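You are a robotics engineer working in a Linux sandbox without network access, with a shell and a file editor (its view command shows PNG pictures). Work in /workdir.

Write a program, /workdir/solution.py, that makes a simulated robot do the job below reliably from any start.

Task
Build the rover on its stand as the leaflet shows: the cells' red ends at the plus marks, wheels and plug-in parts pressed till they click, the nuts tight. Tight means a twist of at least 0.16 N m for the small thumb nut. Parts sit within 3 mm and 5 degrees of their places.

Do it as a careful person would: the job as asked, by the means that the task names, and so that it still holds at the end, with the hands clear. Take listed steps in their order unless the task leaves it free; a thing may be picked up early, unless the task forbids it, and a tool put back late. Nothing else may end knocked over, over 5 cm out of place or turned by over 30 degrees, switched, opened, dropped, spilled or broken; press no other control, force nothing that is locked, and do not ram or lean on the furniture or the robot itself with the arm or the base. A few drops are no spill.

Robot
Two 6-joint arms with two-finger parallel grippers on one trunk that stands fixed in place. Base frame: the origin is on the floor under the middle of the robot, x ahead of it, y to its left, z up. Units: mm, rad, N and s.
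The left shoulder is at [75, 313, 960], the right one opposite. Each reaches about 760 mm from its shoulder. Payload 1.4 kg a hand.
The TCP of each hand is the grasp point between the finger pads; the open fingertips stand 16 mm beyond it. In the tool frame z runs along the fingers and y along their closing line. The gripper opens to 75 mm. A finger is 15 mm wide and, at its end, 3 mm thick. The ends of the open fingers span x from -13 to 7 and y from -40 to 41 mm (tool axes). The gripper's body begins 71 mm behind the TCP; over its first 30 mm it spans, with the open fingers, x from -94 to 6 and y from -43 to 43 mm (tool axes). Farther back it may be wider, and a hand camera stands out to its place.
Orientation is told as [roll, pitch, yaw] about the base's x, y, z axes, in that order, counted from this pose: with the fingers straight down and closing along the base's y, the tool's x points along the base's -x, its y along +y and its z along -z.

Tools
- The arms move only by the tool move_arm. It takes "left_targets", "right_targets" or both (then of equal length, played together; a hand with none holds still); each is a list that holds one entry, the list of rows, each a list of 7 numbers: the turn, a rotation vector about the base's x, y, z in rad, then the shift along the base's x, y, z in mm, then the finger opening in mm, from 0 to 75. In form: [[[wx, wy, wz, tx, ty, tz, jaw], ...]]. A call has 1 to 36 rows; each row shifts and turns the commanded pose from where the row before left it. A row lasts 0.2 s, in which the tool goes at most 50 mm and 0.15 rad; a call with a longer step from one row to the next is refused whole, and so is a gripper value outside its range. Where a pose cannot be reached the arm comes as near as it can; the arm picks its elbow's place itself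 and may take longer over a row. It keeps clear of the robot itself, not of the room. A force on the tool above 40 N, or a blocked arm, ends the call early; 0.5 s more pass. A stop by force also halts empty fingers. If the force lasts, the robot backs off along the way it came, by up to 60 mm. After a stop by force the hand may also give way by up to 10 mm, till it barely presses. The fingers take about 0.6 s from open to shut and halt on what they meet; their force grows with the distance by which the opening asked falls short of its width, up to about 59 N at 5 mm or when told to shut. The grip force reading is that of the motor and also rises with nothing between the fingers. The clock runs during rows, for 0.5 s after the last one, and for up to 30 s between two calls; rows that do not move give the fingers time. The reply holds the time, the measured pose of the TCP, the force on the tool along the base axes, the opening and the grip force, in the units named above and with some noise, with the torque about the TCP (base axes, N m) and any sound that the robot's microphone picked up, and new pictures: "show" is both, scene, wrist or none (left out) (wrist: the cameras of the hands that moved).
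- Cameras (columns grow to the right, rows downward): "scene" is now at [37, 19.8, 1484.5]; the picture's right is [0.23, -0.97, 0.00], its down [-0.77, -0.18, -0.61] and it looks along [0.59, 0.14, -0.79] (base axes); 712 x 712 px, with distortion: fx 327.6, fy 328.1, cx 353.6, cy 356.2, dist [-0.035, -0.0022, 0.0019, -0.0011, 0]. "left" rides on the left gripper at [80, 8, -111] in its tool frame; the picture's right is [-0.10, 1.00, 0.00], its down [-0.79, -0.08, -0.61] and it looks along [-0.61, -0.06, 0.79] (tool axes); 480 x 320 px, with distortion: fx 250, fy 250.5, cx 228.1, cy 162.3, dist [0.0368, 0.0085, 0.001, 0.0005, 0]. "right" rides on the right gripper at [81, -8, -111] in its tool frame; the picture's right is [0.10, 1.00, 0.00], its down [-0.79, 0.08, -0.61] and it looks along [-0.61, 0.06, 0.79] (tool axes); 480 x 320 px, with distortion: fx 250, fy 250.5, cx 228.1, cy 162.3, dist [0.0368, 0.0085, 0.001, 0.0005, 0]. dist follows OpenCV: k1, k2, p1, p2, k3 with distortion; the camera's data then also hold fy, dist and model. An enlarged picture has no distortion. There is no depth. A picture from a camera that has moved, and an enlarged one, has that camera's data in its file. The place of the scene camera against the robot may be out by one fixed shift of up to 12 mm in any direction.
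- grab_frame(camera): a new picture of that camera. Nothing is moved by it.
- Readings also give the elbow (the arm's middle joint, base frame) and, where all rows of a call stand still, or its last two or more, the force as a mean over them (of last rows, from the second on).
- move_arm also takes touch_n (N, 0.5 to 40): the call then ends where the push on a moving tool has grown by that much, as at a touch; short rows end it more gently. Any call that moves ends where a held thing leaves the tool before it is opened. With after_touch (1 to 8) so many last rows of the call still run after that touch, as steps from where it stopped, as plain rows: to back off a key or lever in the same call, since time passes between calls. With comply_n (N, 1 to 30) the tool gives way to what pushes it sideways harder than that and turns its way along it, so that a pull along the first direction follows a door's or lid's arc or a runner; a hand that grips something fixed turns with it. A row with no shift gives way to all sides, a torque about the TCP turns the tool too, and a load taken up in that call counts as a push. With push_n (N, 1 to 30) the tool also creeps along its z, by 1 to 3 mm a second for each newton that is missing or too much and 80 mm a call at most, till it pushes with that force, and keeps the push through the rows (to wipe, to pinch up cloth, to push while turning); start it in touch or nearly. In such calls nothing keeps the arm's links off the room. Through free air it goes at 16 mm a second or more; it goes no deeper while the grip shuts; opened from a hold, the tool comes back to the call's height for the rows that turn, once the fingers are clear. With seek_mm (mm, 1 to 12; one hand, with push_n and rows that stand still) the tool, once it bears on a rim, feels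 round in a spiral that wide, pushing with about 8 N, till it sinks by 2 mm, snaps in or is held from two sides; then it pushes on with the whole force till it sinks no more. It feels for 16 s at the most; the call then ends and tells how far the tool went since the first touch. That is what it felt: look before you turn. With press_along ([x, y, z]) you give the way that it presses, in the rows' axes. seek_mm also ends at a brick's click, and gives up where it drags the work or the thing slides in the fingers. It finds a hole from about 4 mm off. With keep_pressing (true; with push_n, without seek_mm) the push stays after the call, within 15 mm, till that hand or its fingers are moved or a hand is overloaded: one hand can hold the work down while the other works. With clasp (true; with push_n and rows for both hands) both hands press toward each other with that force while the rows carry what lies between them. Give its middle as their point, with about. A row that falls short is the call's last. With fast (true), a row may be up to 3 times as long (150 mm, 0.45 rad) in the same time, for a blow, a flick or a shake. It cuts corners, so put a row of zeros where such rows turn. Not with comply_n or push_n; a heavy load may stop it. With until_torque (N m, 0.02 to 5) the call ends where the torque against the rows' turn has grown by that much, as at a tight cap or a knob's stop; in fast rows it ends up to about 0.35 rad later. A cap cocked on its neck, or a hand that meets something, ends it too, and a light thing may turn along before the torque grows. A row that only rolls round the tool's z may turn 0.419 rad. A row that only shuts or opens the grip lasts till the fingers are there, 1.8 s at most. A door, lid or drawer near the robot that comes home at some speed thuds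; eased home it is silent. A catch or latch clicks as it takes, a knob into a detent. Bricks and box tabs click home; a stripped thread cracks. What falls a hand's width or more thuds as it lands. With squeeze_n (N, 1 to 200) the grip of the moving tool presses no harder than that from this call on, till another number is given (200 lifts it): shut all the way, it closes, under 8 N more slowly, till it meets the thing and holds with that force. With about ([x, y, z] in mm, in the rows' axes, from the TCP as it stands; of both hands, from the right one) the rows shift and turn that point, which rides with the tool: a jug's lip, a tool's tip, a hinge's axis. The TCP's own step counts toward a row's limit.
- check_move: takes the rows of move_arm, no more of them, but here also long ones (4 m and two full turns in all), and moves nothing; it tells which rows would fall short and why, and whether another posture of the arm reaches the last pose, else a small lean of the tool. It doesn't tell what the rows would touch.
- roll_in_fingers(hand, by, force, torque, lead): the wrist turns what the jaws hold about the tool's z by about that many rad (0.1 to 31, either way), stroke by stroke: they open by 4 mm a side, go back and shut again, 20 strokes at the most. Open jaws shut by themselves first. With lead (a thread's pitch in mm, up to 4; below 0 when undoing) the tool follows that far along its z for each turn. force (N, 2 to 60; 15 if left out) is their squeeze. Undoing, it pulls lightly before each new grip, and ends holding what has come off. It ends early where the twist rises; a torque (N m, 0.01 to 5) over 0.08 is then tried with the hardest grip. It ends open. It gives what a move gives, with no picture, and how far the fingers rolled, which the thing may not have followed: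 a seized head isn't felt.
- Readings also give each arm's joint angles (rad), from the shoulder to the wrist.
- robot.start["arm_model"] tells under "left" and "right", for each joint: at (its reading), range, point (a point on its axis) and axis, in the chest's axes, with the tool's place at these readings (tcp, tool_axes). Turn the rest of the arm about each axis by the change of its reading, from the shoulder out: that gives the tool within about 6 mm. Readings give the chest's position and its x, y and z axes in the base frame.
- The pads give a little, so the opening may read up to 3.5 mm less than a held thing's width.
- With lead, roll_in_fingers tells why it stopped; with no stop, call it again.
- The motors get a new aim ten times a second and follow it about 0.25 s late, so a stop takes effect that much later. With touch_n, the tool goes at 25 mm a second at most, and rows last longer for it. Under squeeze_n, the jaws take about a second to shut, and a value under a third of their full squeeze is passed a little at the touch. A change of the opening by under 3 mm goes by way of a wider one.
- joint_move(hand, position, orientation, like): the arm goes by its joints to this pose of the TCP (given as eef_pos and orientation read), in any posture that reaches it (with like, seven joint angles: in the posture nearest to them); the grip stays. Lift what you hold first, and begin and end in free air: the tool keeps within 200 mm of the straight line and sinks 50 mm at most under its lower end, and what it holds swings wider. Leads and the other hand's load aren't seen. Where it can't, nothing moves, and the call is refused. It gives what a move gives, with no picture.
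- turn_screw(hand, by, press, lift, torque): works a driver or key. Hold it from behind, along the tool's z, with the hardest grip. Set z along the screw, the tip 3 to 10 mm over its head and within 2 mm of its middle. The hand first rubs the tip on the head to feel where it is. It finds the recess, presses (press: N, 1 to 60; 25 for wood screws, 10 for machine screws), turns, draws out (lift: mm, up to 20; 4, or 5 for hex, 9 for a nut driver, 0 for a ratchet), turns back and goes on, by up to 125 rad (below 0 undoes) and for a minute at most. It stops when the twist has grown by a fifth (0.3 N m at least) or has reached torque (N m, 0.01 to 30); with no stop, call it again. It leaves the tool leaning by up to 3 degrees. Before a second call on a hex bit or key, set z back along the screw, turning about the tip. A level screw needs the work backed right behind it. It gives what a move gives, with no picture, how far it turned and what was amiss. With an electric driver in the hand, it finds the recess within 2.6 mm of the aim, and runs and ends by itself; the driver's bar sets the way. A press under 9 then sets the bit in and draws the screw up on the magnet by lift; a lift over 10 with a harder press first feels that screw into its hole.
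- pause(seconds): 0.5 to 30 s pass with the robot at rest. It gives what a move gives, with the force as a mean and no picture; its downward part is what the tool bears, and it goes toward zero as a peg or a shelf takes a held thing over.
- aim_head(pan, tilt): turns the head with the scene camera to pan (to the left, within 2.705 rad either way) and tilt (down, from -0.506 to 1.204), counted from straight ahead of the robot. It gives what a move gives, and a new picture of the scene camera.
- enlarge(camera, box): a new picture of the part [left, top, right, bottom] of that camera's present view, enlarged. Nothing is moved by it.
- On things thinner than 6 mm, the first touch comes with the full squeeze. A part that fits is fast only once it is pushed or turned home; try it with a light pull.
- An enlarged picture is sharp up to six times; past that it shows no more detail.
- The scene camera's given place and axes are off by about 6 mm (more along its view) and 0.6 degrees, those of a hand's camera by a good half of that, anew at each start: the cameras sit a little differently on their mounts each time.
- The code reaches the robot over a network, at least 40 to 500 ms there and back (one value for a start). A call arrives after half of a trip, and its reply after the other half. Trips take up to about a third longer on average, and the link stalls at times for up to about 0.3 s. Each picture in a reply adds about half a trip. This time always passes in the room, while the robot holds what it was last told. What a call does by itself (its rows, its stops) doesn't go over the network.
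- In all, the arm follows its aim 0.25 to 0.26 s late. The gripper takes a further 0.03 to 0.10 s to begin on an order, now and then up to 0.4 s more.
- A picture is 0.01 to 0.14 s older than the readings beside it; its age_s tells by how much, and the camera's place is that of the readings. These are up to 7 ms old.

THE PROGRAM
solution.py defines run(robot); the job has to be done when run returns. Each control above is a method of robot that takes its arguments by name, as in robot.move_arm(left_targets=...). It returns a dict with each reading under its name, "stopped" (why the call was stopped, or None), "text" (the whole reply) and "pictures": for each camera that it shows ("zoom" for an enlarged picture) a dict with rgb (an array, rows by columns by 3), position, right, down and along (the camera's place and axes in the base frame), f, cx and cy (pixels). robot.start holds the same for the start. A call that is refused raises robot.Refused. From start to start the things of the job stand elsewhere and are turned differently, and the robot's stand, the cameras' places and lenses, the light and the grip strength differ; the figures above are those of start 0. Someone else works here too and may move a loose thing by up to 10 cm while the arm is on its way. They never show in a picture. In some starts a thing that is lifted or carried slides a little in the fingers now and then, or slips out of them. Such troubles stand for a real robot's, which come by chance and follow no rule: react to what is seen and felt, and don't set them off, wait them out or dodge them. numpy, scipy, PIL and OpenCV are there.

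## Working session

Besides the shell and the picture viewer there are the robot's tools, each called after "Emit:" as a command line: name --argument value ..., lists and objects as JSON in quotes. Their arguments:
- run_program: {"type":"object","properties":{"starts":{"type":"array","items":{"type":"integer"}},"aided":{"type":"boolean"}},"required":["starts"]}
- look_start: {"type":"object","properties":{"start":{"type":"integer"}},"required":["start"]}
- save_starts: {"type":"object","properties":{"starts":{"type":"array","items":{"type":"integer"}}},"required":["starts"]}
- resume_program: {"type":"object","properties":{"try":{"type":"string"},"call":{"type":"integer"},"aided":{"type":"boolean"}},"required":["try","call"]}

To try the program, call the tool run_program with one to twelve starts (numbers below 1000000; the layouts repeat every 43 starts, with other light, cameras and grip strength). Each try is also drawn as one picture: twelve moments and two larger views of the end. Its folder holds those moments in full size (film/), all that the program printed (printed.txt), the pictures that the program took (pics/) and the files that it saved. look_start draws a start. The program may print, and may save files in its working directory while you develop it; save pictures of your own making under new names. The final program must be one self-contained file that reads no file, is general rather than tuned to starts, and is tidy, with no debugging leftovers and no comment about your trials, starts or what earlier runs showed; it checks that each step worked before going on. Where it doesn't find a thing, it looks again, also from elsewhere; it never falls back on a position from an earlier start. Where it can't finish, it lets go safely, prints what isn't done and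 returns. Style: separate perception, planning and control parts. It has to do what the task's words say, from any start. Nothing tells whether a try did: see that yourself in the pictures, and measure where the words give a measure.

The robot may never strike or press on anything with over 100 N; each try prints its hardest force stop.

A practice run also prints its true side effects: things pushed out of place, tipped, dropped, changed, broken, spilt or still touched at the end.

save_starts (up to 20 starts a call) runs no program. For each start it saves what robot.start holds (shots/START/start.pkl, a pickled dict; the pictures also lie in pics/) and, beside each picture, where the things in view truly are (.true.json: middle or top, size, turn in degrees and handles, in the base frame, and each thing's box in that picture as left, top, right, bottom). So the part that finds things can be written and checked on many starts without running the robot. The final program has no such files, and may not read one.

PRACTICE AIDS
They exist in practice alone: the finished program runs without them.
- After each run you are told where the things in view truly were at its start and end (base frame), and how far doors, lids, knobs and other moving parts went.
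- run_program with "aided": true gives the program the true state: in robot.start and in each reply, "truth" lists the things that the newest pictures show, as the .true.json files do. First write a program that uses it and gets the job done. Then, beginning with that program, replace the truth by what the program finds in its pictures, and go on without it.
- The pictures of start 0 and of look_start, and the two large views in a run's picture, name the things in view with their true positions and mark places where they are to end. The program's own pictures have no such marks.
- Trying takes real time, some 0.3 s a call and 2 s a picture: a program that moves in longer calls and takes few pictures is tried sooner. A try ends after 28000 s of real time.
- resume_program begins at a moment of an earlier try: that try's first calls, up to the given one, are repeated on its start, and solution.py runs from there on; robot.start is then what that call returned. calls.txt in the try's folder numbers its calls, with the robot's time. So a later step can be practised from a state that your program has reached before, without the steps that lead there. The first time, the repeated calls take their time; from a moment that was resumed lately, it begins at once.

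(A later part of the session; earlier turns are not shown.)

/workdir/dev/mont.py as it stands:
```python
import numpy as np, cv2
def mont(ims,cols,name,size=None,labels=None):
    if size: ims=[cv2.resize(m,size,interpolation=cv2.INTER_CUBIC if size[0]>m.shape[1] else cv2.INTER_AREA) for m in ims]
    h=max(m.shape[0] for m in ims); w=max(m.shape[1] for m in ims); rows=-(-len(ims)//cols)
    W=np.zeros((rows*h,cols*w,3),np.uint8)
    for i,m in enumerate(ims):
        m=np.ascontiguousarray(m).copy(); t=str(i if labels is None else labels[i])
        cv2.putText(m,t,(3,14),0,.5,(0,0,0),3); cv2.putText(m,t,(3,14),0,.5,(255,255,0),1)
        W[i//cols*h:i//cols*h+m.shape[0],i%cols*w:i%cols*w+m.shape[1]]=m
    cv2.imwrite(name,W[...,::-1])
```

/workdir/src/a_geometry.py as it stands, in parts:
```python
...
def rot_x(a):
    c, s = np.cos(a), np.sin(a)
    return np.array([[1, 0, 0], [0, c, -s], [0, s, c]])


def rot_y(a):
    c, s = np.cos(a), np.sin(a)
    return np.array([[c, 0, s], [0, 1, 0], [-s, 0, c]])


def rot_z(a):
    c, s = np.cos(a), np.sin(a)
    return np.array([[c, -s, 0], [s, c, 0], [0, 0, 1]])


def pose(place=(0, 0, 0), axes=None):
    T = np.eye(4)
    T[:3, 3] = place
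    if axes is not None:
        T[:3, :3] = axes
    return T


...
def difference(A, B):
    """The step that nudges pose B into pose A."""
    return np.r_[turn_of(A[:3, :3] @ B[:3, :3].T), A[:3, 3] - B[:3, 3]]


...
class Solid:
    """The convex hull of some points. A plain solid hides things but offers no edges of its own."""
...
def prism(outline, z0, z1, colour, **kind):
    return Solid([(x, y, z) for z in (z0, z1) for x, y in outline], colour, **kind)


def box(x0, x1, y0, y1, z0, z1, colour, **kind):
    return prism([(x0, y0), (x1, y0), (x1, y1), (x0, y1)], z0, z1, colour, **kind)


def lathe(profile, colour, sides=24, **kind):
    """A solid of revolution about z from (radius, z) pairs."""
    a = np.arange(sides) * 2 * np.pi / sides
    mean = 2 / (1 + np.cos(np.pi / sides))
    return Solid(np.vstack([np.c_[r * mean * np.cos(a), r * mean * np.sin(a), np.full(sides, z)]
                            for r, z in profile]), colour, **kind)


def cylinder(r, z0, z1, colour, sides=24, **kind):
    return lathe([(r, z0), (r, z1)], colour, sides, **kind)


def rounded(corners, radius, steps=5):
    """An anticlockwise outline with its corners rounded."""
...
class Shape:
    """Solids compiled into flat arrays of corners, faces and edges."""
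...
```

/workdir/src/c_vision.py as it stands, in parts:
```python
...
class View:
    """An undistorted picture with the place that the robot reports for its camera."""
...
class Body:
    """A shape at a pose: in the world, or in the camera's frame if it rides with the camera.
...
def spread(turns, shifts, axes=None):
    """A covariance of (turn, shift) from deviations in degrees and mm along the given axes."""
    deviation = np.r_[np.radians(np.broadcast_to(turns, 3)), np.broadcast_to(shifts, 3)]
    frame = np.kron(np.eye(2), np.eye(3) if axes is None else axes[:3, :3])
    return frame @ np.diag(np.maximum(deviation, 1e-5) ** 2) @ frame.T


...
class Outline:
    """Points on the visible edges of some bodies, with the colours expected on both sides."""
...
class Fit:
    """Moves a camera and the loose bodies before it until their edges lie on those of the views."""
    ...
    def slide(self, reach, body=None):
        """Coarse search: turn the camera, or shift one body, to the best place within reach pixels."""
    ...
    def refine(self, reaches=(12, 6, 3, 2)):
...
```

Emit:
run_program --starts '[3,4,6,7]'

```text
start 3: the program ran to its end; ended at 140 s after 155 calls; force stops 0; side effects: none; picture: runs/005_start3/film.png
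truly, at the start (base frame, mm): gear motor middle [415.0, 165.0, 762.0], turned -91.0 degrees; gear motor middle [254.0, -188.0, 762.0], turned -88.0 degrees; spacer middle [555.0, 282.0, 754.0], turned -91.0 degrees; spacer middle [472.0, 277.0, 764.0], turned -118.0 degrees; spacer middle [500.0, 150.0, 764.0], turned -90.0 degrees; rover deck middle [438.0, -289.0, 769.0], turned -89.0 degrees; rover cell middle [281.0, 270.0, 759.0], turned -90.0 degrees; rover cell middle [336.0, 270.0, 759.0], turned -90.0 degrees; ball caster middle [232.0, 122.0, 753.0], turned 17.0 degrees; line sensor middle [345.0, 145.0, 760.0], turned -90.0 degrees; drive wheel middle [419.0, 280.0, 778.0], turned -180.0 degrees; drive wheel middle [272.0, -313.0, 778.0], turned -179.0 degrees; small thumb nut middle [324.0, -157.0, 756.0], turned -89.0 degrees; small thumb nut middle [325.0, -217.0, 756.0], turned -89.0 degrees; small thumb nut middle [326.0, -277.0, 756.0], turned -89.0 degrees; control module middle [381.0, -167.0, 760.0], turned -89.0 degrees
truly, at the end (base frame, mm): gear motor middle [415.0, 165.0, 762.0], turned -91.0 degrees; gear motor middle [254.0, -188.0, 762.0], turned -88.0 degrees; spacer middle [555.0, 282.0, 754.0], turned -91.0 degrees; spacer middle [472.0, 277.0, 764.0], turned -118.0 degrees; spacer middle [500.0, 150.0, 764.0], turned -90.0 degrees; rover deck middle [438.0, -289.0, 769.0], turned -89.0 degrees; rover cell middle [281.0, 270.0, 759.0], turned -90.0 degrees; rover cell middle [336.0, 270.0, 759.0], turned -90.0 degrees; ball caster middle [232.0, 122.0, 753.0], turned 17.0 degrees; line sensor middle [345.0, 145.0, 760.0], turned -90.0 degrees; drive wheel middle [419.0, 280.0, 778.0], turned -180.0 degrees; drive wheel middle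 [272.0, -313.0, 778.0], turned -179.0 degrees; small thumb nut middle [324.0, -157.0, 756.0], turned -89.0 degrees; small thumb nut middle [325.0, -217.0, 756.0], turned -89.0 degrees; small thumb nut middle [326.0, -277.0, 756.0], turned -89.0 degrees; control module middle [381.0, -167.0, 760.0], turned -89.0 degrees

start 4: the program ran to its end; ended at 37 s after 31 calls; force stops 0; side effects: none; picture: runs/005_start4/film.png
truly, at the start (base frame, mm): gear motor middle [465.0, 115.0, 762.0], turned -91.0 degrees; gear motor middle [303.0, -235.0, 762.0], turned -90.0 degrees; spacer middle [529.0, 193.0, 764.0], turned -163.0 degrees; spacer middle [611.0, 219.0, 754.0], turned 125.0 degrees; spacer middle [565.0, 216.0, 764.0], turned -173.0 degrees; rover deck middle [481.0, -345.0, 769.0], turned -92.0 degrees; rover cell middle [331.0, 220.0, 759.0], turned -90.0 degrees; rover cell middle [386.0, 220.0, 759.0], turned -90.0 degrees; ball caster middle [610.0, -42.0, 753.0], turned 102.0 degrees; line sensor middle [279.0, 222.0, 755.0], turned 174.0 degrees; drive wheel middle [469.0, 230.0, 778.0], turned -180.0 degrees; drive wheel middle [315.0, -361.0, 778.0], turned 178.0 degrees; small thumb nut middle [374.0, -208.0, 756.0], turned -92.0 degrees; small thumb nut middle [372.0, -268.0, 756.0], turned -92.0 degrees; small thumb nut middle [370.0, -328.0, 756.0], turned -92.0 degrees; control module middle [267.0, -430.0, 751.0], turned -155.0 degrees
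truly, at the end (base frame, mm): gear motor middle [465.0, 115.0, 762.0], turned -91.0 degrees; gear motor middle [303.0, -235.0, 762.0], turned -90.0 degrees; spacer middle [529.0, 193.0, 764.0], turned -163.0 degrees; spacer middle [611.0, 219.0, 754.0], turned 125.0 degrees; spacer middle [565.0, 216.0, 764.0], turned -173.0 degrees; rover deck middle [481.0, -345.0, 769.0], turned -92.0 degrees; rover cell middle [331.0, 220.0, 759.0], turned -90.0 degrees; rover cell middle [386.0, 220.0, 759.0], turned -90.0 degrees; ball caster middle [610.0, -42.0, 753.0], turned 102.0 degrees; line sensor middle [279.0, 222.0, 755.0], turned 174.0 degrees; drive wheel middle [469.0, 230.0, 778.0], turned -180.0 degrees; drive wheel middle [315.0, -361.0, 778.0], turned 178.0 degrees; small thumb nut middle [374.0, -208.0, 756.0], turned -92.0 degrees; small thumb nut middle [372.0, -268.0, 756.0], turned -92.0 degrees; small thumb nut middle [370.0, -328.0, 756.0], turned -92.0 degrees; control module middle [267.0, -430.0, 751.0], turned -155.0 degrees

start 6: the program ran to its end; ended at 26 s after 19 calls; force stops 0; side effects: none; picture: runs/005_start6/film.png
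truly, at the start (base frame, mm): gear motor middle [515.0, 215.0, 762.0], turned -91.0 degrees; gear motor middle [373.0, -127.0, 762.0], turned -90.0 degrees; spacer middle [616.0, 298.0, 764.0], turned -109.0 degrees; spacer middle [660.0, 313.0, 746.0], turned -137.0 degrees; spacer middle [600.0, 200.0, 764.0], turned -90.0 degrees; rover deck middle [552.0, -235.0, 769.0], turned -91.0 degrees; rover cell middle [381.0, 320.0, 759.0], turned -90.0 degrees; rover cell middle [436.0, 320.0, 759.0], turned -90.0 degrees; ball caster middle [492.0, 121.0, 752.0], turned -18.0 degrees; line sensor middle [445.0, 195.0, 760.0], turned -90.0 degrees; drive wheel middle [519.0, 330.0, 778.0], turned -180.0 degrees; drive wheel middle [386.0, -253.0, 778.0], turned 179.0 degrees; small thumb nut middle [444.0, -99.0, 756.0], turned -91.0 degrees; small thumb nut middle [442.0, -159.0, 756.0], turned -91.0 degrees; small thumb nut middle [441.0, -219.0, 756.0], turned -91.0 degrees; control module middle [500.0, -111.0, 760.0], turned -91.0 degrees
truly, at the end (base frame, mm): gear motor middle [515.0, 215.0, 762.0], turned -91.0 degrees; gear motor middle [373.0, -127.0, 762.0], turned -90.0 degrees; spacer middle [616.0, 298.0, 764.0], turned -109.0 degrees; spacer middle [660.0, 313.0, 746.0], turned -137.0 degrees; spacer middle [600.0, 200.0, 764.0], turned -90.0 degrees; rover deck middle [552.0, -235.0, 769.0], turned -91.0 degrees; rover cell middle [381.0, 320.0, 759.0], turned -90.0 degrees; rover cell middle [436.0, 320.0, 759.0], turned -90.0 degrees; ball caster middle [492.0, 121.0, 752.0], turned -18.0 degrees; line sensor middle [445.0, 195.0, 760.0], turned -90.0 degrees; drive wheel middle [519.0, 330.0, 778.0], turned -180.0 degrees; drive wheel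 middle [386.0, -253.0, 778.0], turned 179.0 degrees; small thumb nut middle [444.0, -99.0, 756.0], turned -91.0 degrees; small thumb nut middle [442.0, -159.0, 756.0], turned -91.0 degrees; small thumb nut middle [441.0, -219.0, 756.0], turned -91.0 degrees; control module middle [500.0, -111.0, 760.0], turned -91.0 degrees

start 7: the program ran to its end; ended at 11 s after 7 calls; force stops 0; side effects: none; picture: runs/005_start7/film.png
truly, at the start (base frame, mm): gear motor middle [515.0, 165.0, 762.0], turned -90.0 degrees; gear motor middle [380.0, -194.0, 762.0], turned -88.0 degrees; spacer middle [613.0, 241.0, 764.0], turned -91.0 degrees; spacer middle [619.0, 280.0, 764.0], turned -24.0 degrees; spacer middle [600.0, 150.0, 764.0], turned -90.0 degrees; rover deck middle [562.0, -298.0, 769.0], turned -90.0 degrees; rover cell middle [381.0, 270.0, 759.0], turned -90.0 degrees; rover cell middle [436.0, 270.0, 759.0], turned -90.0 degrees; ball caster middle [637.0, 203.0, 763.0], turned -176.0 degrees; line sensor middle [445.0, 145.0, 760.0], turned -90.0 degrees; drive wheel middle [519.0, 280.0, 778.0], turned -180.0 degrees; drive wheel middle [396.0, -320.0, 778.0], turned -180.0 degrees; small thumb nut middle [450.0, -165.0, 756.0], turned -90.0 degrees; small thumb nut middle [450.0, -225.0, 756.0], turned -90.0 degrees; small thumb nut middle [450.0, -285.0, 756.0], turned -90.0 degrees; control module middle [507.0, -175.0, 760.0], turned -90.0 degrees
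truly, at the end (base frame, mm): gear motor middle [515.0, 165.0, 762.0], turned -90.0 degrees; gear motor middle [380.0, -194.0, 762.0], turned -88.0 degrees; spacer middle [613.0, 241.0, 764.0], turned -91.0 degrees; spacer middle [619.0, 280.0, 764.0], turned -24.0 degrees; spacer middle [600.0, 150.0, 764.0], turned -90.0 degrees; rover deck middle [562.0, -298.0, 769.0], turned -90.0 degrees; rover cell middle [381.0, 270.0, 759.0], turned -90.0 degrees; rover cell middle [436.0, 270.0, 759.0], turned -90.0 degrees; ball caster middle [637.0, 203.0, 763.0], turned -176.0 degrees; line sensor middle [445.0, 145.0, 760.0], turned -90.0 degrees; drive wheel middle [519.0, 280.0, 778.0], turned -180.0 degrees; drive wheel middle [396.0, -320.0, 778.0], turned -180.0 degrees; small thumb nut middle [450.0, -165.0, 756.0], turned -90.0 degrees; small thumb nut middle [450.0, -225.0, 756.0], turned -90.0 degrees; small thumb nut middle [450.0, -285.0, 756.0], turned -90.0 degrees; control module middle [507.0, -175.0, 760.0], turned -90.0 degrees
```

```bash
cd /workdir; python3 - <<'EOF'
import sys,pickle; sys.path.insert(0,'dev')
from mont import *
ims=[];lab=[]
for s in (3,4,6):
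    log=pickle.load(open(f'runs/005_start{s}/log.pkl','rb'))
    ii=[i for i,l in enumerate(log) if l[0]=='hand']
    ii.sort(key=lambda i:tuple(log[i][2]))
    ims+=[log[i][1]['rgb'][:,80:400] for i in ii]; lab+=[f'{s}:{i}' for i in ii]
print(len(ims))
mont(ims[:24],6,'tmp/a.png',labels=lab[:24]); mont(ims[24:],6,'tmp/b.png',labels=lab[24:])
EOF
```

```text
46
```

View /workdir/tmp/a.png

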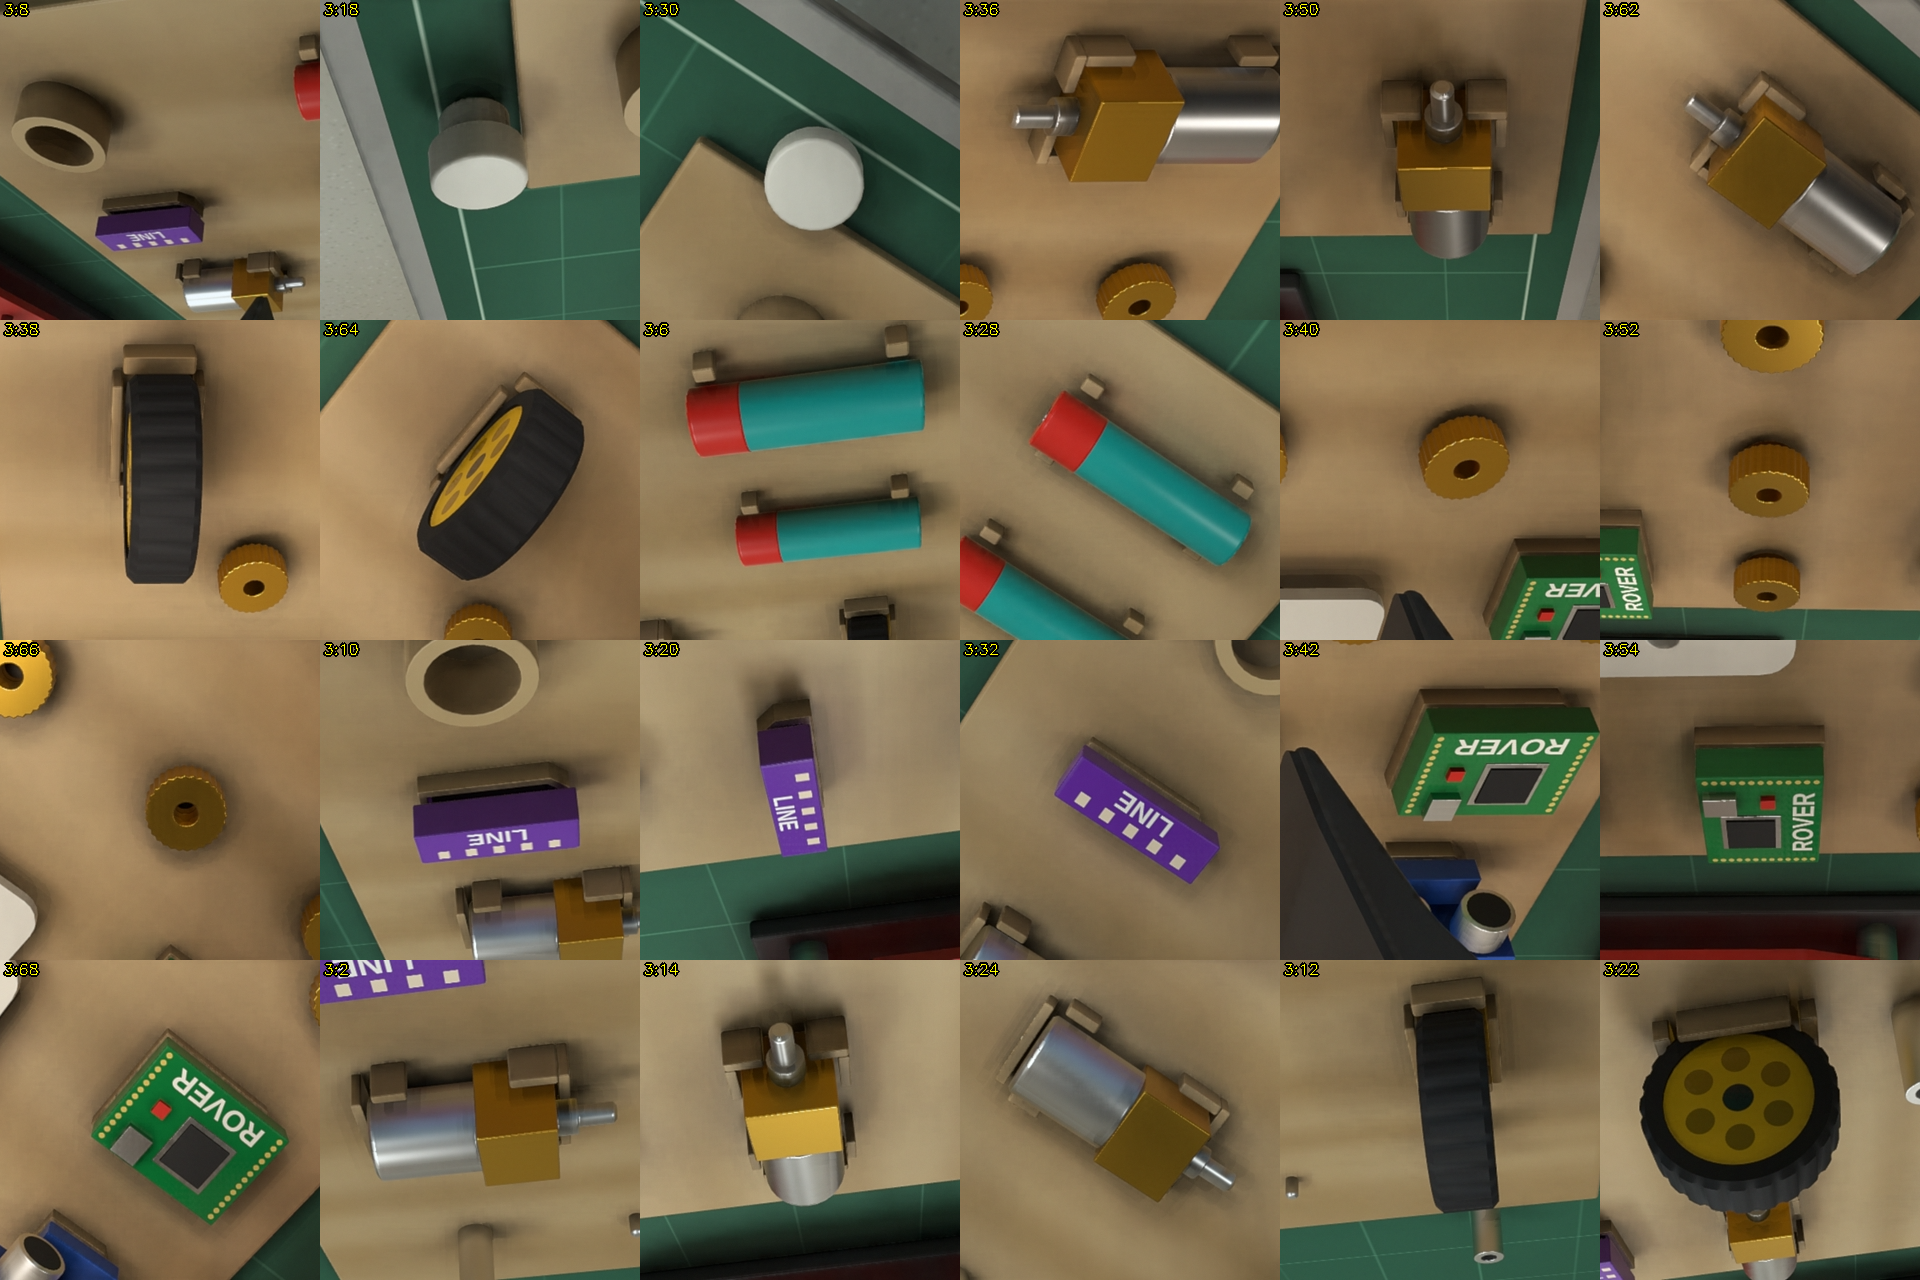

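View /workdir/tmp/b.png

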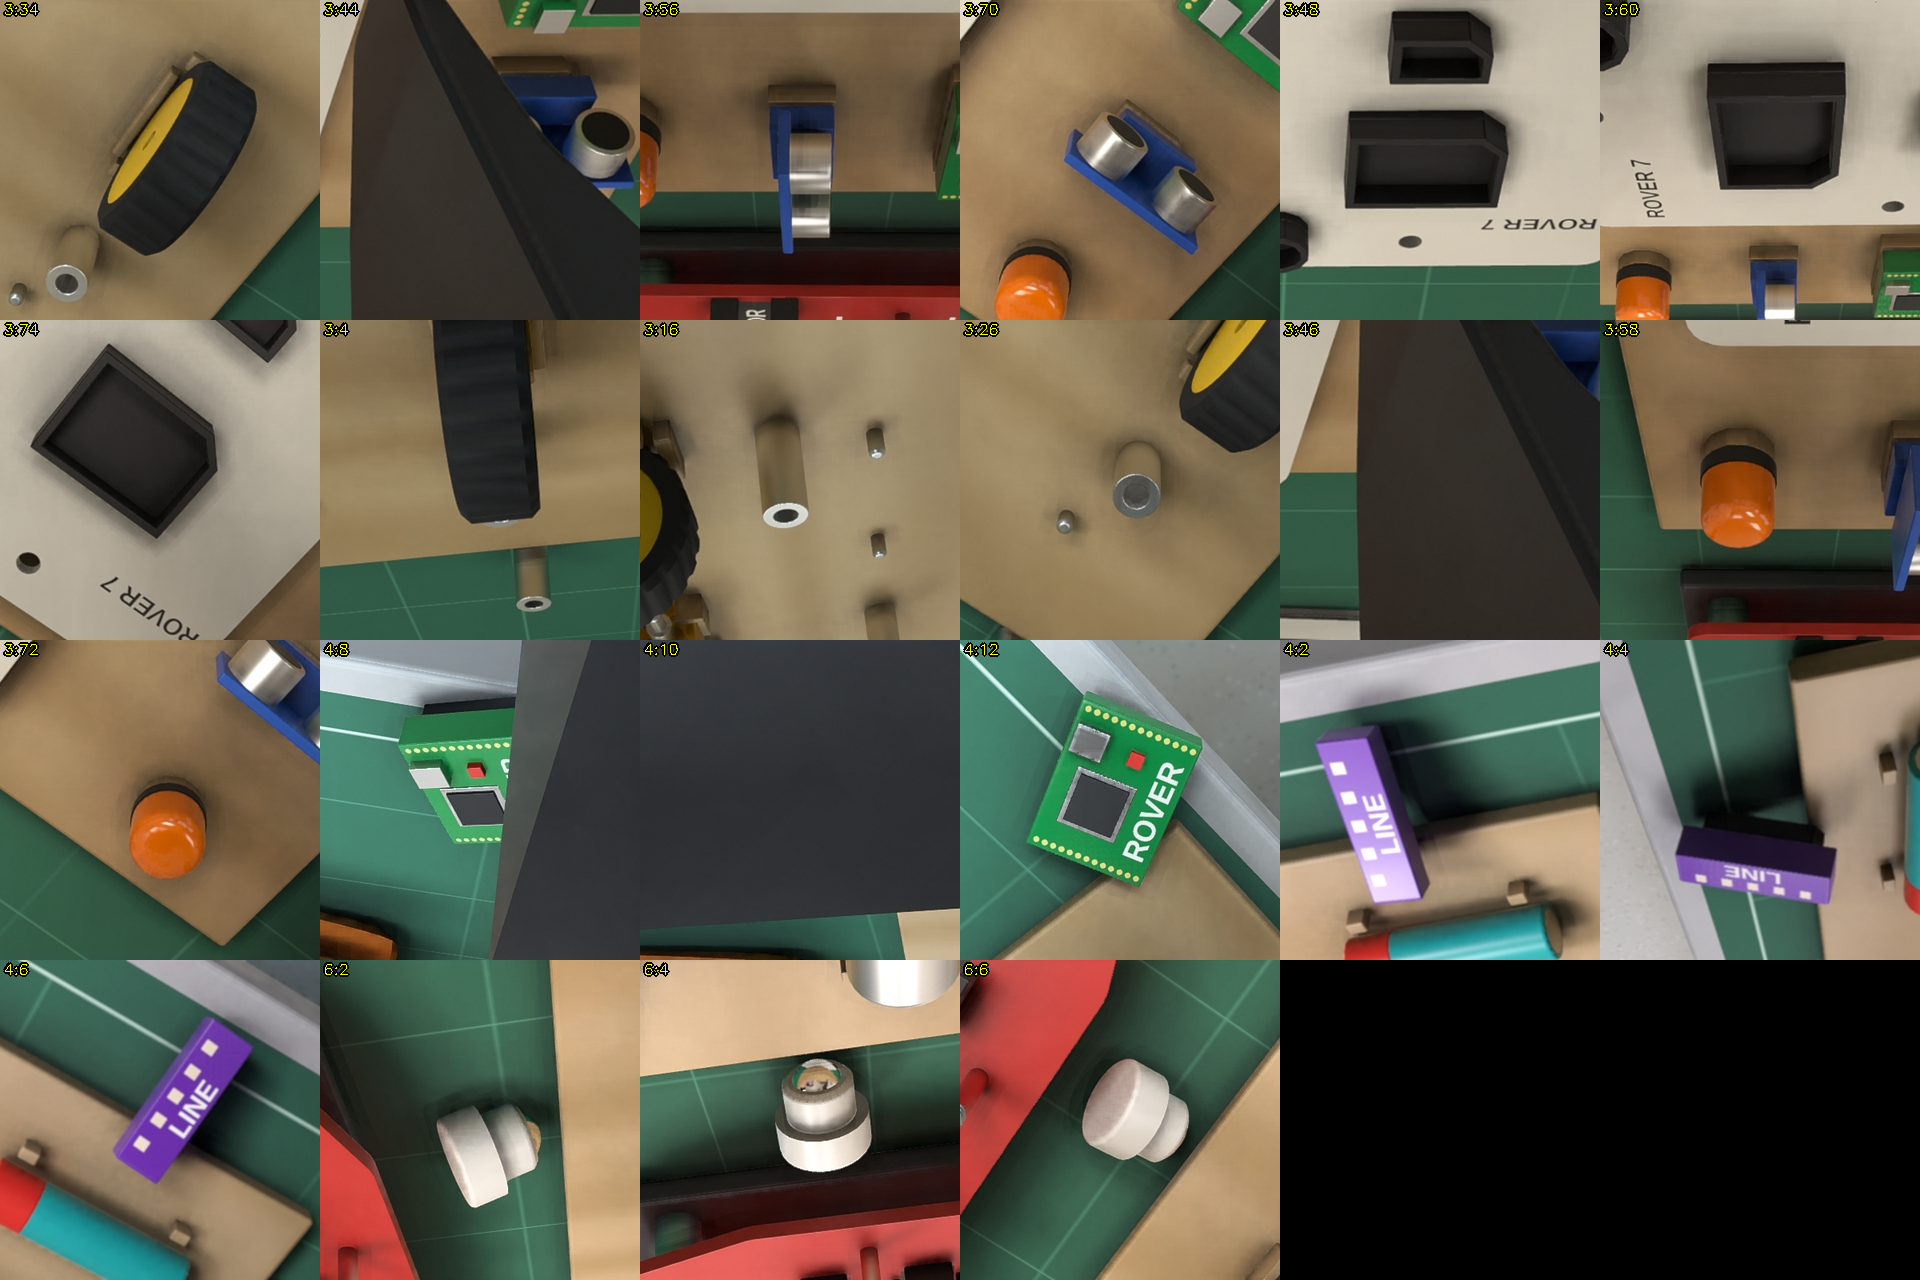

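```bash
cd /workdir; cat > dev/pmodels.py <<'EOF'
import sys; sys.path[:0]=['/workdir/src']
from a_geometry import *
VAL={}; USED={}
def P(n,d):
    USED[n]=d; return VAL.get(n,d)
RED=(180,62,56); BLACK=(60,60,59); LABEL=(62,58,56); WHITE=(232,230,222); MAT=(48,84,64); WOOD=(160,137,101); NEST=(160,137,101)
HOLE=(32,20,18); STEEL=(160,158,150); TEAL=(42,150,142); CAPRED=(195,54,46); PURPLE=(109,59,159); BRASS=(170,125,35); TYRE=(48,48,48)
HUB=(235,185,32); DECK=(202,199,187); GREEN=(50,130,66); BLUE=(52,84,165); ORANGE=(225,119,42); NYLON=(205,203,195); GREY=(58,55,48)
ALONG_Y=rot_x(-np.pi/2)
def sym(solids): return solids+[Solid(s.points*[1,-1,1],s.colour,s.plain,s.shiny) for s in solids]
def keyed(hx,hy,c): return [(hx,-hy),(hx,hy),(-hx+c,hy),(-hx,hy-c),(-hx,-hy)]
def chassis():
    w=P('ch_w',66); t=P('ch_t',4); xs=P('ch_xs',-54); xf=P('ch_xf',-102); wf=P('ch_wf',46); xb=P('ch_xb',95)
    S=[prism(rounded([(xb,-w),(xb,w),(xs,w),(xf,wf),(xf,-wf),(xs,-w)],P('ch_r',8)),-t,0,RED)]
    px,py=P('pin_x',80),P('pin_y',40)
    for x in (-px,px):
        for y in (-py,py):
            S+=[cylinder(P('pin_r',3.4),0,.05,(70,30,28),16).at((x,y,0)),cylinder(P('pin_r2',2.0),0,.1,STEEL,8,plain=True,shiny=True).at((x,y,0))]
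    S+=[cylinder(P('cas_hr',10.3),0,.05,HOLE).at((P('cas_x',-65),0,0)),prism(keyed(P('slot_hx',4.3),P('slot_hy',18.3),P('slot_c',3.5)),0,.05,HOLE).at((P('slot_x',-90),0,0))]
    for x,y in ((P('post_xb',70),0),(P('post_xf',-16),P('post_y',50)),(P('post_xf',-16),-P('post_y',50))):
        r=P('post_r',3); h=P('post_h',46); h1=P('post_h1',34)
        S+=[cylinder(r,0,h1,(150,45,40),12).at((x,y,0)),lathe([(r,h1),(r,h-P('post_c',2)),(P('post_rt',2),h)],STEEL,12,shiny=True).at((x,y,0))]
    for x,px in ((P('cell_x0',-32),P('plus_x0',-35)),(P('cell_x1',4),P('plus_x1',8))):
        B=[box(-P('cl_hx',9),P('cl_hx',9),-P('cl_hy',33),P('cl_hy',33),0,.1,LABEL)]
        e0,e1=P('ce_y0',34),P('ce_y1',37)
        a0,a1,b0,b1,h=P('cc_x0',9.5),P('cc_x1',12.5),P('cc_y0',22.5),P('cc_y1',28),P('cc_h',9)
        B+=sym([box(-P('ce_hx',8),P('ce_hx',8),e0,e1,0,P('ce_h',15),BLACK),box(a0,a1,b0,b1,0,h,BLACK),box(-a1,-a0,b0,b1,0,h,BLACK)])
        S+=[b.at((x,0,0)) for b in B]
        a,b=P('plus_a',4.5),P('plus_b',.9)
        S+=[box(-a,a,-b,b,0,.1,WHITE).at((px,P('plus_y',-44),0)),box(-b,b,-a,a,0,.1,WHITE).at((px,P('plus_y',-44),0))]
    h=P('mb_h',13); a0,a1=P('mb_x0',13),P('mb_x1',16)
    B=[box(-P('ml_hx',12.5),P('ml_hx',12.5),P('ml_y0',10),P('ml_y1',62),0,.1,LABEL),box(-P('mi_hx',12.5),P('mi_hx',12.5),P('mi_y0',6.5),P('mi_y1',9.5),0,P('mi_h',13),BLACK)]
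    for s in (1,-1):
        B+=[box(s*a0,s*a1,P('mc_y0',12),P('mc_y1',21.5),0,h,BLACK),box(s*a0,s*a1,P('md_y0',50),P('md_y1',62),0,h,BLACK),box(s*P('me_x0',5),s*P('me_x1',14),P('me_y0',62.5),P('me_y1',65.5),0,P('me_h',13),BLACK)]
    S+=[b.at((P('mot_x',40),0,0)) for b in sym(B)]
    return S
def stand():
    z=-P('ch_z',35)
    return [box(P('st_x0',-98),P('st_x1',98),-P('st_w',55),P('st_w',55),z,z+P('st_h',10),(50,45,45))]
def cell():
    r=P('cell_r',9); l=P('cell_l',32.5); m=P('cell_m',-15.5)
    return [cylinder(r,m,l,TEAL).at(axes=ALONG_Y),cylinder(r,-P('cell_l2',32.5),m,CAPRED).at(axes=ALONG_Y)]
def motor():
    g=P('gear_h',12); gl=P('gear_l',22)
    return [box(-g,g,-gl,0,-g,g,BRASS,shiny=True),cylinder(P('can_r',12),-P('can_l',53),-gl,STEEL,shiny=True).at(axes=ALONG_Y),
            cylinder(P('boss_r',4.5),0,P('boss_l',4),STEEL,12,shiny=True).at(axes=ALONG_Y),cylinder(P('shaft_r',2.5),P('boss_l',4),P('shaft_l',16),STEEL,12,shiny=True).at(axes=ALONG_Y)]
def wheel():
    r=P('wh_r',28); w=P('wh_w',8.5); c=P('wh_c',1.5); hr=P('hub_r',21)
    return [s.at(axes=ALONG_Y) for s in (lathe([(r-c,-w),(r,-w+c),(r,w-c),(r-c,w)],TYRE,40),cylinder(hr,-P('hub_w',8.7),P('hub_w',8.7),HUB,32))]
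def spacer():
    h=P('sp_h',28); r=P('sp_r',6)
    return [cylinder(r,.05,h-.05,(135,122,100),shiny=True),cylinder(r-.02,0,h,(165,162,152),shiny=True),cylinder(P('sp_hr',3.4),-.05,h+.05,GREY,16)]
def nut():
    h=P('nut_h',12)
    return [cylinder(P('nut_r',11.3),0,h,(190,140,40),shiny=True),cylinder(P('nut_hr',3.5),-.05,h+.05,(60,40,15),16)]
def socket(hx,hy,c,z0,z1):
    return [prism(keyed(hx,hy,c),z0,z1,(45,45,44))]
def deck():
    t=P('dk_t',4); w=P('dk_w',62); x0,x1=P('dk_x0',-44),P('dk_x1',84); h=P('dk_h',15)
    S=[prism(rounded([(x1,-w),(x1,w),(x0,w),(x0,-w)],P('dk_r',8)),0,t,DECK)]
    for x,y in ((P('post_xb',70),0),(P('post_xf',-16),P('post_y',50)),(P('post_xf',-16),-P('post_y',50))):
        S+=[cylinder(P('dk_hr',3.5),-.05,t+.05,GREY,16).at((x,y,0))]
    S+=[s.at((P('s1_x',20),P('s1_y',0),0)) for s in socket(P('s1_hx',16),P('s1_hy',22),P('s1_c',6),t,h)]
    S+=[s.at((P('s2_x',-29),P('s2_y',0),0)) for s in socket(P('s2_hx',8),P('s2_hy',13),P('s2_c',5),t,h)]
    S+=[cylinder(P('s3_r',9.5),t,h,(45,45,44)).at((P('s3_x',63),P('s3_y',-42),0))]
    return S
def line():
    h=P('ln_h',20); a,b=P('ln_hx',7),P('ln_hy',23); z=P('ln_z',9)
    S=[prism(keyed(P('lp_hx',4),P('lp_hy',18),3.3),0,z,(35,35,35)),box(-a,a,-b,b,z,h,PURPLE)]
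    e=P('ld_e',1.6)
    S+=[box(-e,e,-e,e,h,h+.1,WHITE).at((P('ld_x',3.5),k*P('ld_p',8),0)) for k in range(-2,3)]
    return S
def caster():
    z=P('ca_z',14); h=P('ca_h',26); r=P('ca_r',13.5); c=P('ca_c',1); rs=P('ca_rs',10)
    return [lathe([(rs-P('ca_cs',1.5),0),(rs,P('ca_cs',1.5)),(rs,z)],NYLON),lathe([(r,z),(r,h-c),(r-c,h)],NYLON,32)]
def module():
    h=P('mo_h',17); a,b=P('mo_hx',17),P('mo_hy',22); z=P('mo_z',8)
    return [prism(keyed(P('mp_hx',13),P('mp_hy',19),4.5),0,z,(35,35,35)),box(-a,a,-b,b,z,h,GREEN),
            box(P('mc_x0',-5),P('mc_x1',10),P('mch_y0',-4),P('mch_y1',11),h,h+P('mch_h',1.5),(55,55,55)),
            box(P('mcb_x0',-6),P('mcb_x1',11),P('mcb_y0',-5),P('mcb_y1',12),h,h+.3,STEEL,shiny=True),
            box(P('mu_x0',7),P('mu_x1',16),P('mu_y0',-17),P('mu_y1',-9),h,h+P('mu_h',3),STEEL,shiny=True),
            box(P('mr_x0',-4),P('mr_x1',0),P('mr_y0',-15),P('mr_y1',-11),h,h+P('mr_h',2),CAPRED)]
def ranger():
    z=P('ra_z',8); z1=P('ra_z1',15); h=P('ra_h',35); x0,x1=P('ra_x0',3),P('ra_x1',5.5)
    S=[prism(keyed(P('rp_hx',5),P('rp_hy',10),3.3),0,z,(35,35,35)),box(-P('ra_hx',8),P('ra_hx',8),-P('ra_hy',14),P('ra_hy',14),z,z1,BLUE),box(x0,x1,-P('ra_w',22.5),P('ra_w',22.5),P('ra_z2',15),h,BLUE)]
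    e=P('eye_x',-8)
    for s in (1,-1):
        at=((0,s*P('eye_y',13),P('eye_z',25)),rot_y(np.pi/2))
        S+=[cylinder(P('eye_r',8),e,x0,STEEL,shiny=True).at(*at),cylinder(P('eye_r2',6.5),e-.1,e,(40,40,40)).at(*at)]
    return S
def beacon():
    z=P('be_z',8); z1=P('be_z1',13); h=P('be_h',32); r=P('be_r',10.5); c=P('be_c',6)
    return [cylinder(P('bp_r',6.5),0,z,(35,35,35)),cylinder(P('be_rb',11),z,z1,(40,38,36)),lathe([(r,z1),(r,h-c),(r-.134*c,h-.5*c),(r-.5*c,h-.134*c),(r-c,h)],ORANGE)]
def lboard():
    S=[box(P('lb_x0',-256),P('lb_x1',44),P('lb_y0',-61),P('lb_y1',170),-10,0,WOOD)]
    h=P('cup_h',18); c=(P('cup_x',-217),P('cup_y',-5),0)
    S+=[cylinder(P('cup_r',15),0,h,(175,152,113)).at(c),cylinder(P('cup_ri',11),h,h+.05,(85,68,45)).at(c)]
    S+=[cylinder(2.2,0,8,STEEL,8,plain=True,shiny=True).at((0,60*k,0)) for k in range(3)]
    return S
def rboard():
    return [box(P('rb_x0',-108),P('rb_x1',192),P('rb_y0',-140),P('rb_y1',100),-10,0,WOOD)]
def nests():
    return {'lboard':[('cell',(-219,P('n_cy',120),9),0),('cell',(-164,P('n_cy',120),9),0),('line',(-155,-5,0),0),('motor',(-85,P('n_my',33.5),12),0),('wheel',(P('n_wx',-81),P('n_wy',130),28),0)],
            'rboard':[('nut',(0,60,0),0),('nut',(0,0,0),0),('nut',(0,-60,0),0),('module',(P('n_mox',57),P('n_moy',50),0),0),('ranger',(P('n_rx',115),P('n_ry',50),0),0),('beacon',(P('n_bx',160),P('n_by',50),0),0),
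                      ('deck',(P('n_dx',92),P('n_dy',-73),P('n_dz',12)),0),('motor',(P('n_m2x',-70),P('n_m2y',12.5),12),np.pi),('wheel',(P('n_w2x',-54),P('n_w2y',-95),28),np.pi)]}
def table(): return [box(150,900,-700,700,700,740,MAT,plain=True)]
PARTS=dict(cell=cell,motor=motor,wheel=wheel,spacer=spacer,nut=nut,deck=deck,line=line,caster=caster,module=module,ranger=ranger,beacon=beacon)
def groups():
    G={'chassis':[s.at((0,0,P('ch_z',35))) for s in chassis()+stand()],'spacer':spacer(),'caster':caster(),'table':table()}
    N=nests()
    for b,f in (('lboard',lboard),('rboard',rboard)):
        G[b]=f()+[s.at(p,rot_z(y)) for n,p,y in N[b] for s in PARTS[n]()]
    return G
EOF
cat > dev/overlay.py <<'EOF'
import numpy as np, cv2
from c_vision import *
def overlay(view,camera,bodies,scale=2,step=2.5):
    o=Outline(view,camera,bodies,step,1.5)
    im=cv2.resize(np.clip(view.image,0,255).astype(np.uint8),None,fx=scale,fy=scale,interpolation=cv2.INTER_CUBIC)
    for p,b in zip(o.pixel,o.body):
        q=(p+.5)*scale-.5
        cv2.circle(im,(int(round(q[0]*16)),int(round(q[1]*16))),12,(255,0,255) if bodies[b].riding else (0,255,255),-1,cv2.LINE_AA,4)
    return im
EOF
cat > tmp/t1.py <<'EOF'
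import sys,pickle,time; sys.path[:0]=['dev','src']
from pmodels import *; from c_vision import *; from overlay import *; from mont import mont
np.set_printoptions(precision=2,suppress=True)
G={k:Shape(v) for k,v in groups().items()}
log=pickle.load(open('runs/004_start3/log.pkl','rb'))
V=[View(log[i][1]) for i in (1,2,3)]
B=[Body(G['table'],np.eye(4),weight=0),Body(G['chassis'],pose((418,-25,740)),spread((0,0,5),(20,20,0))),Body(G['lboard'],pose((500,150,750))),Body(G['rboard'],pose((325,-217,750),rot_z(.017)),spread((0,0,2),(2,2,0)))]
t=time.time()
f=Fit([V[1],V[2],V[0]],V[0].reported,spread(1,10),B).slide(50).refine((12,6)); f.views=V; f.slide(60,B[1]).refine()
print(time.time()-t,difference(f.camera,V[0].reported),[(b.pose[:3,3],b.support,b.count) for b in B])
mont([overlay(v,f.camera,B,1) for v in V],3,'tmp/a.png')
EOF
python3 tmp/t1.py
```

```text
1.8914110660552979 [ 0.01 -0.   -0.01  2.32 -9.2  -3.5 ] [(array([0., 0., 0.]), np.float64(0.0), 0), (array([415.64, -26.84, 740.  ]), np.float64(0.7625698324022346), 2504), (array([500., 150., 750.]), np.float64(0.7779319916724496), 1439), (array([ 323.38, -219.99,  750.  ]), np.float64(0.5658221559860904), 2011)]
```

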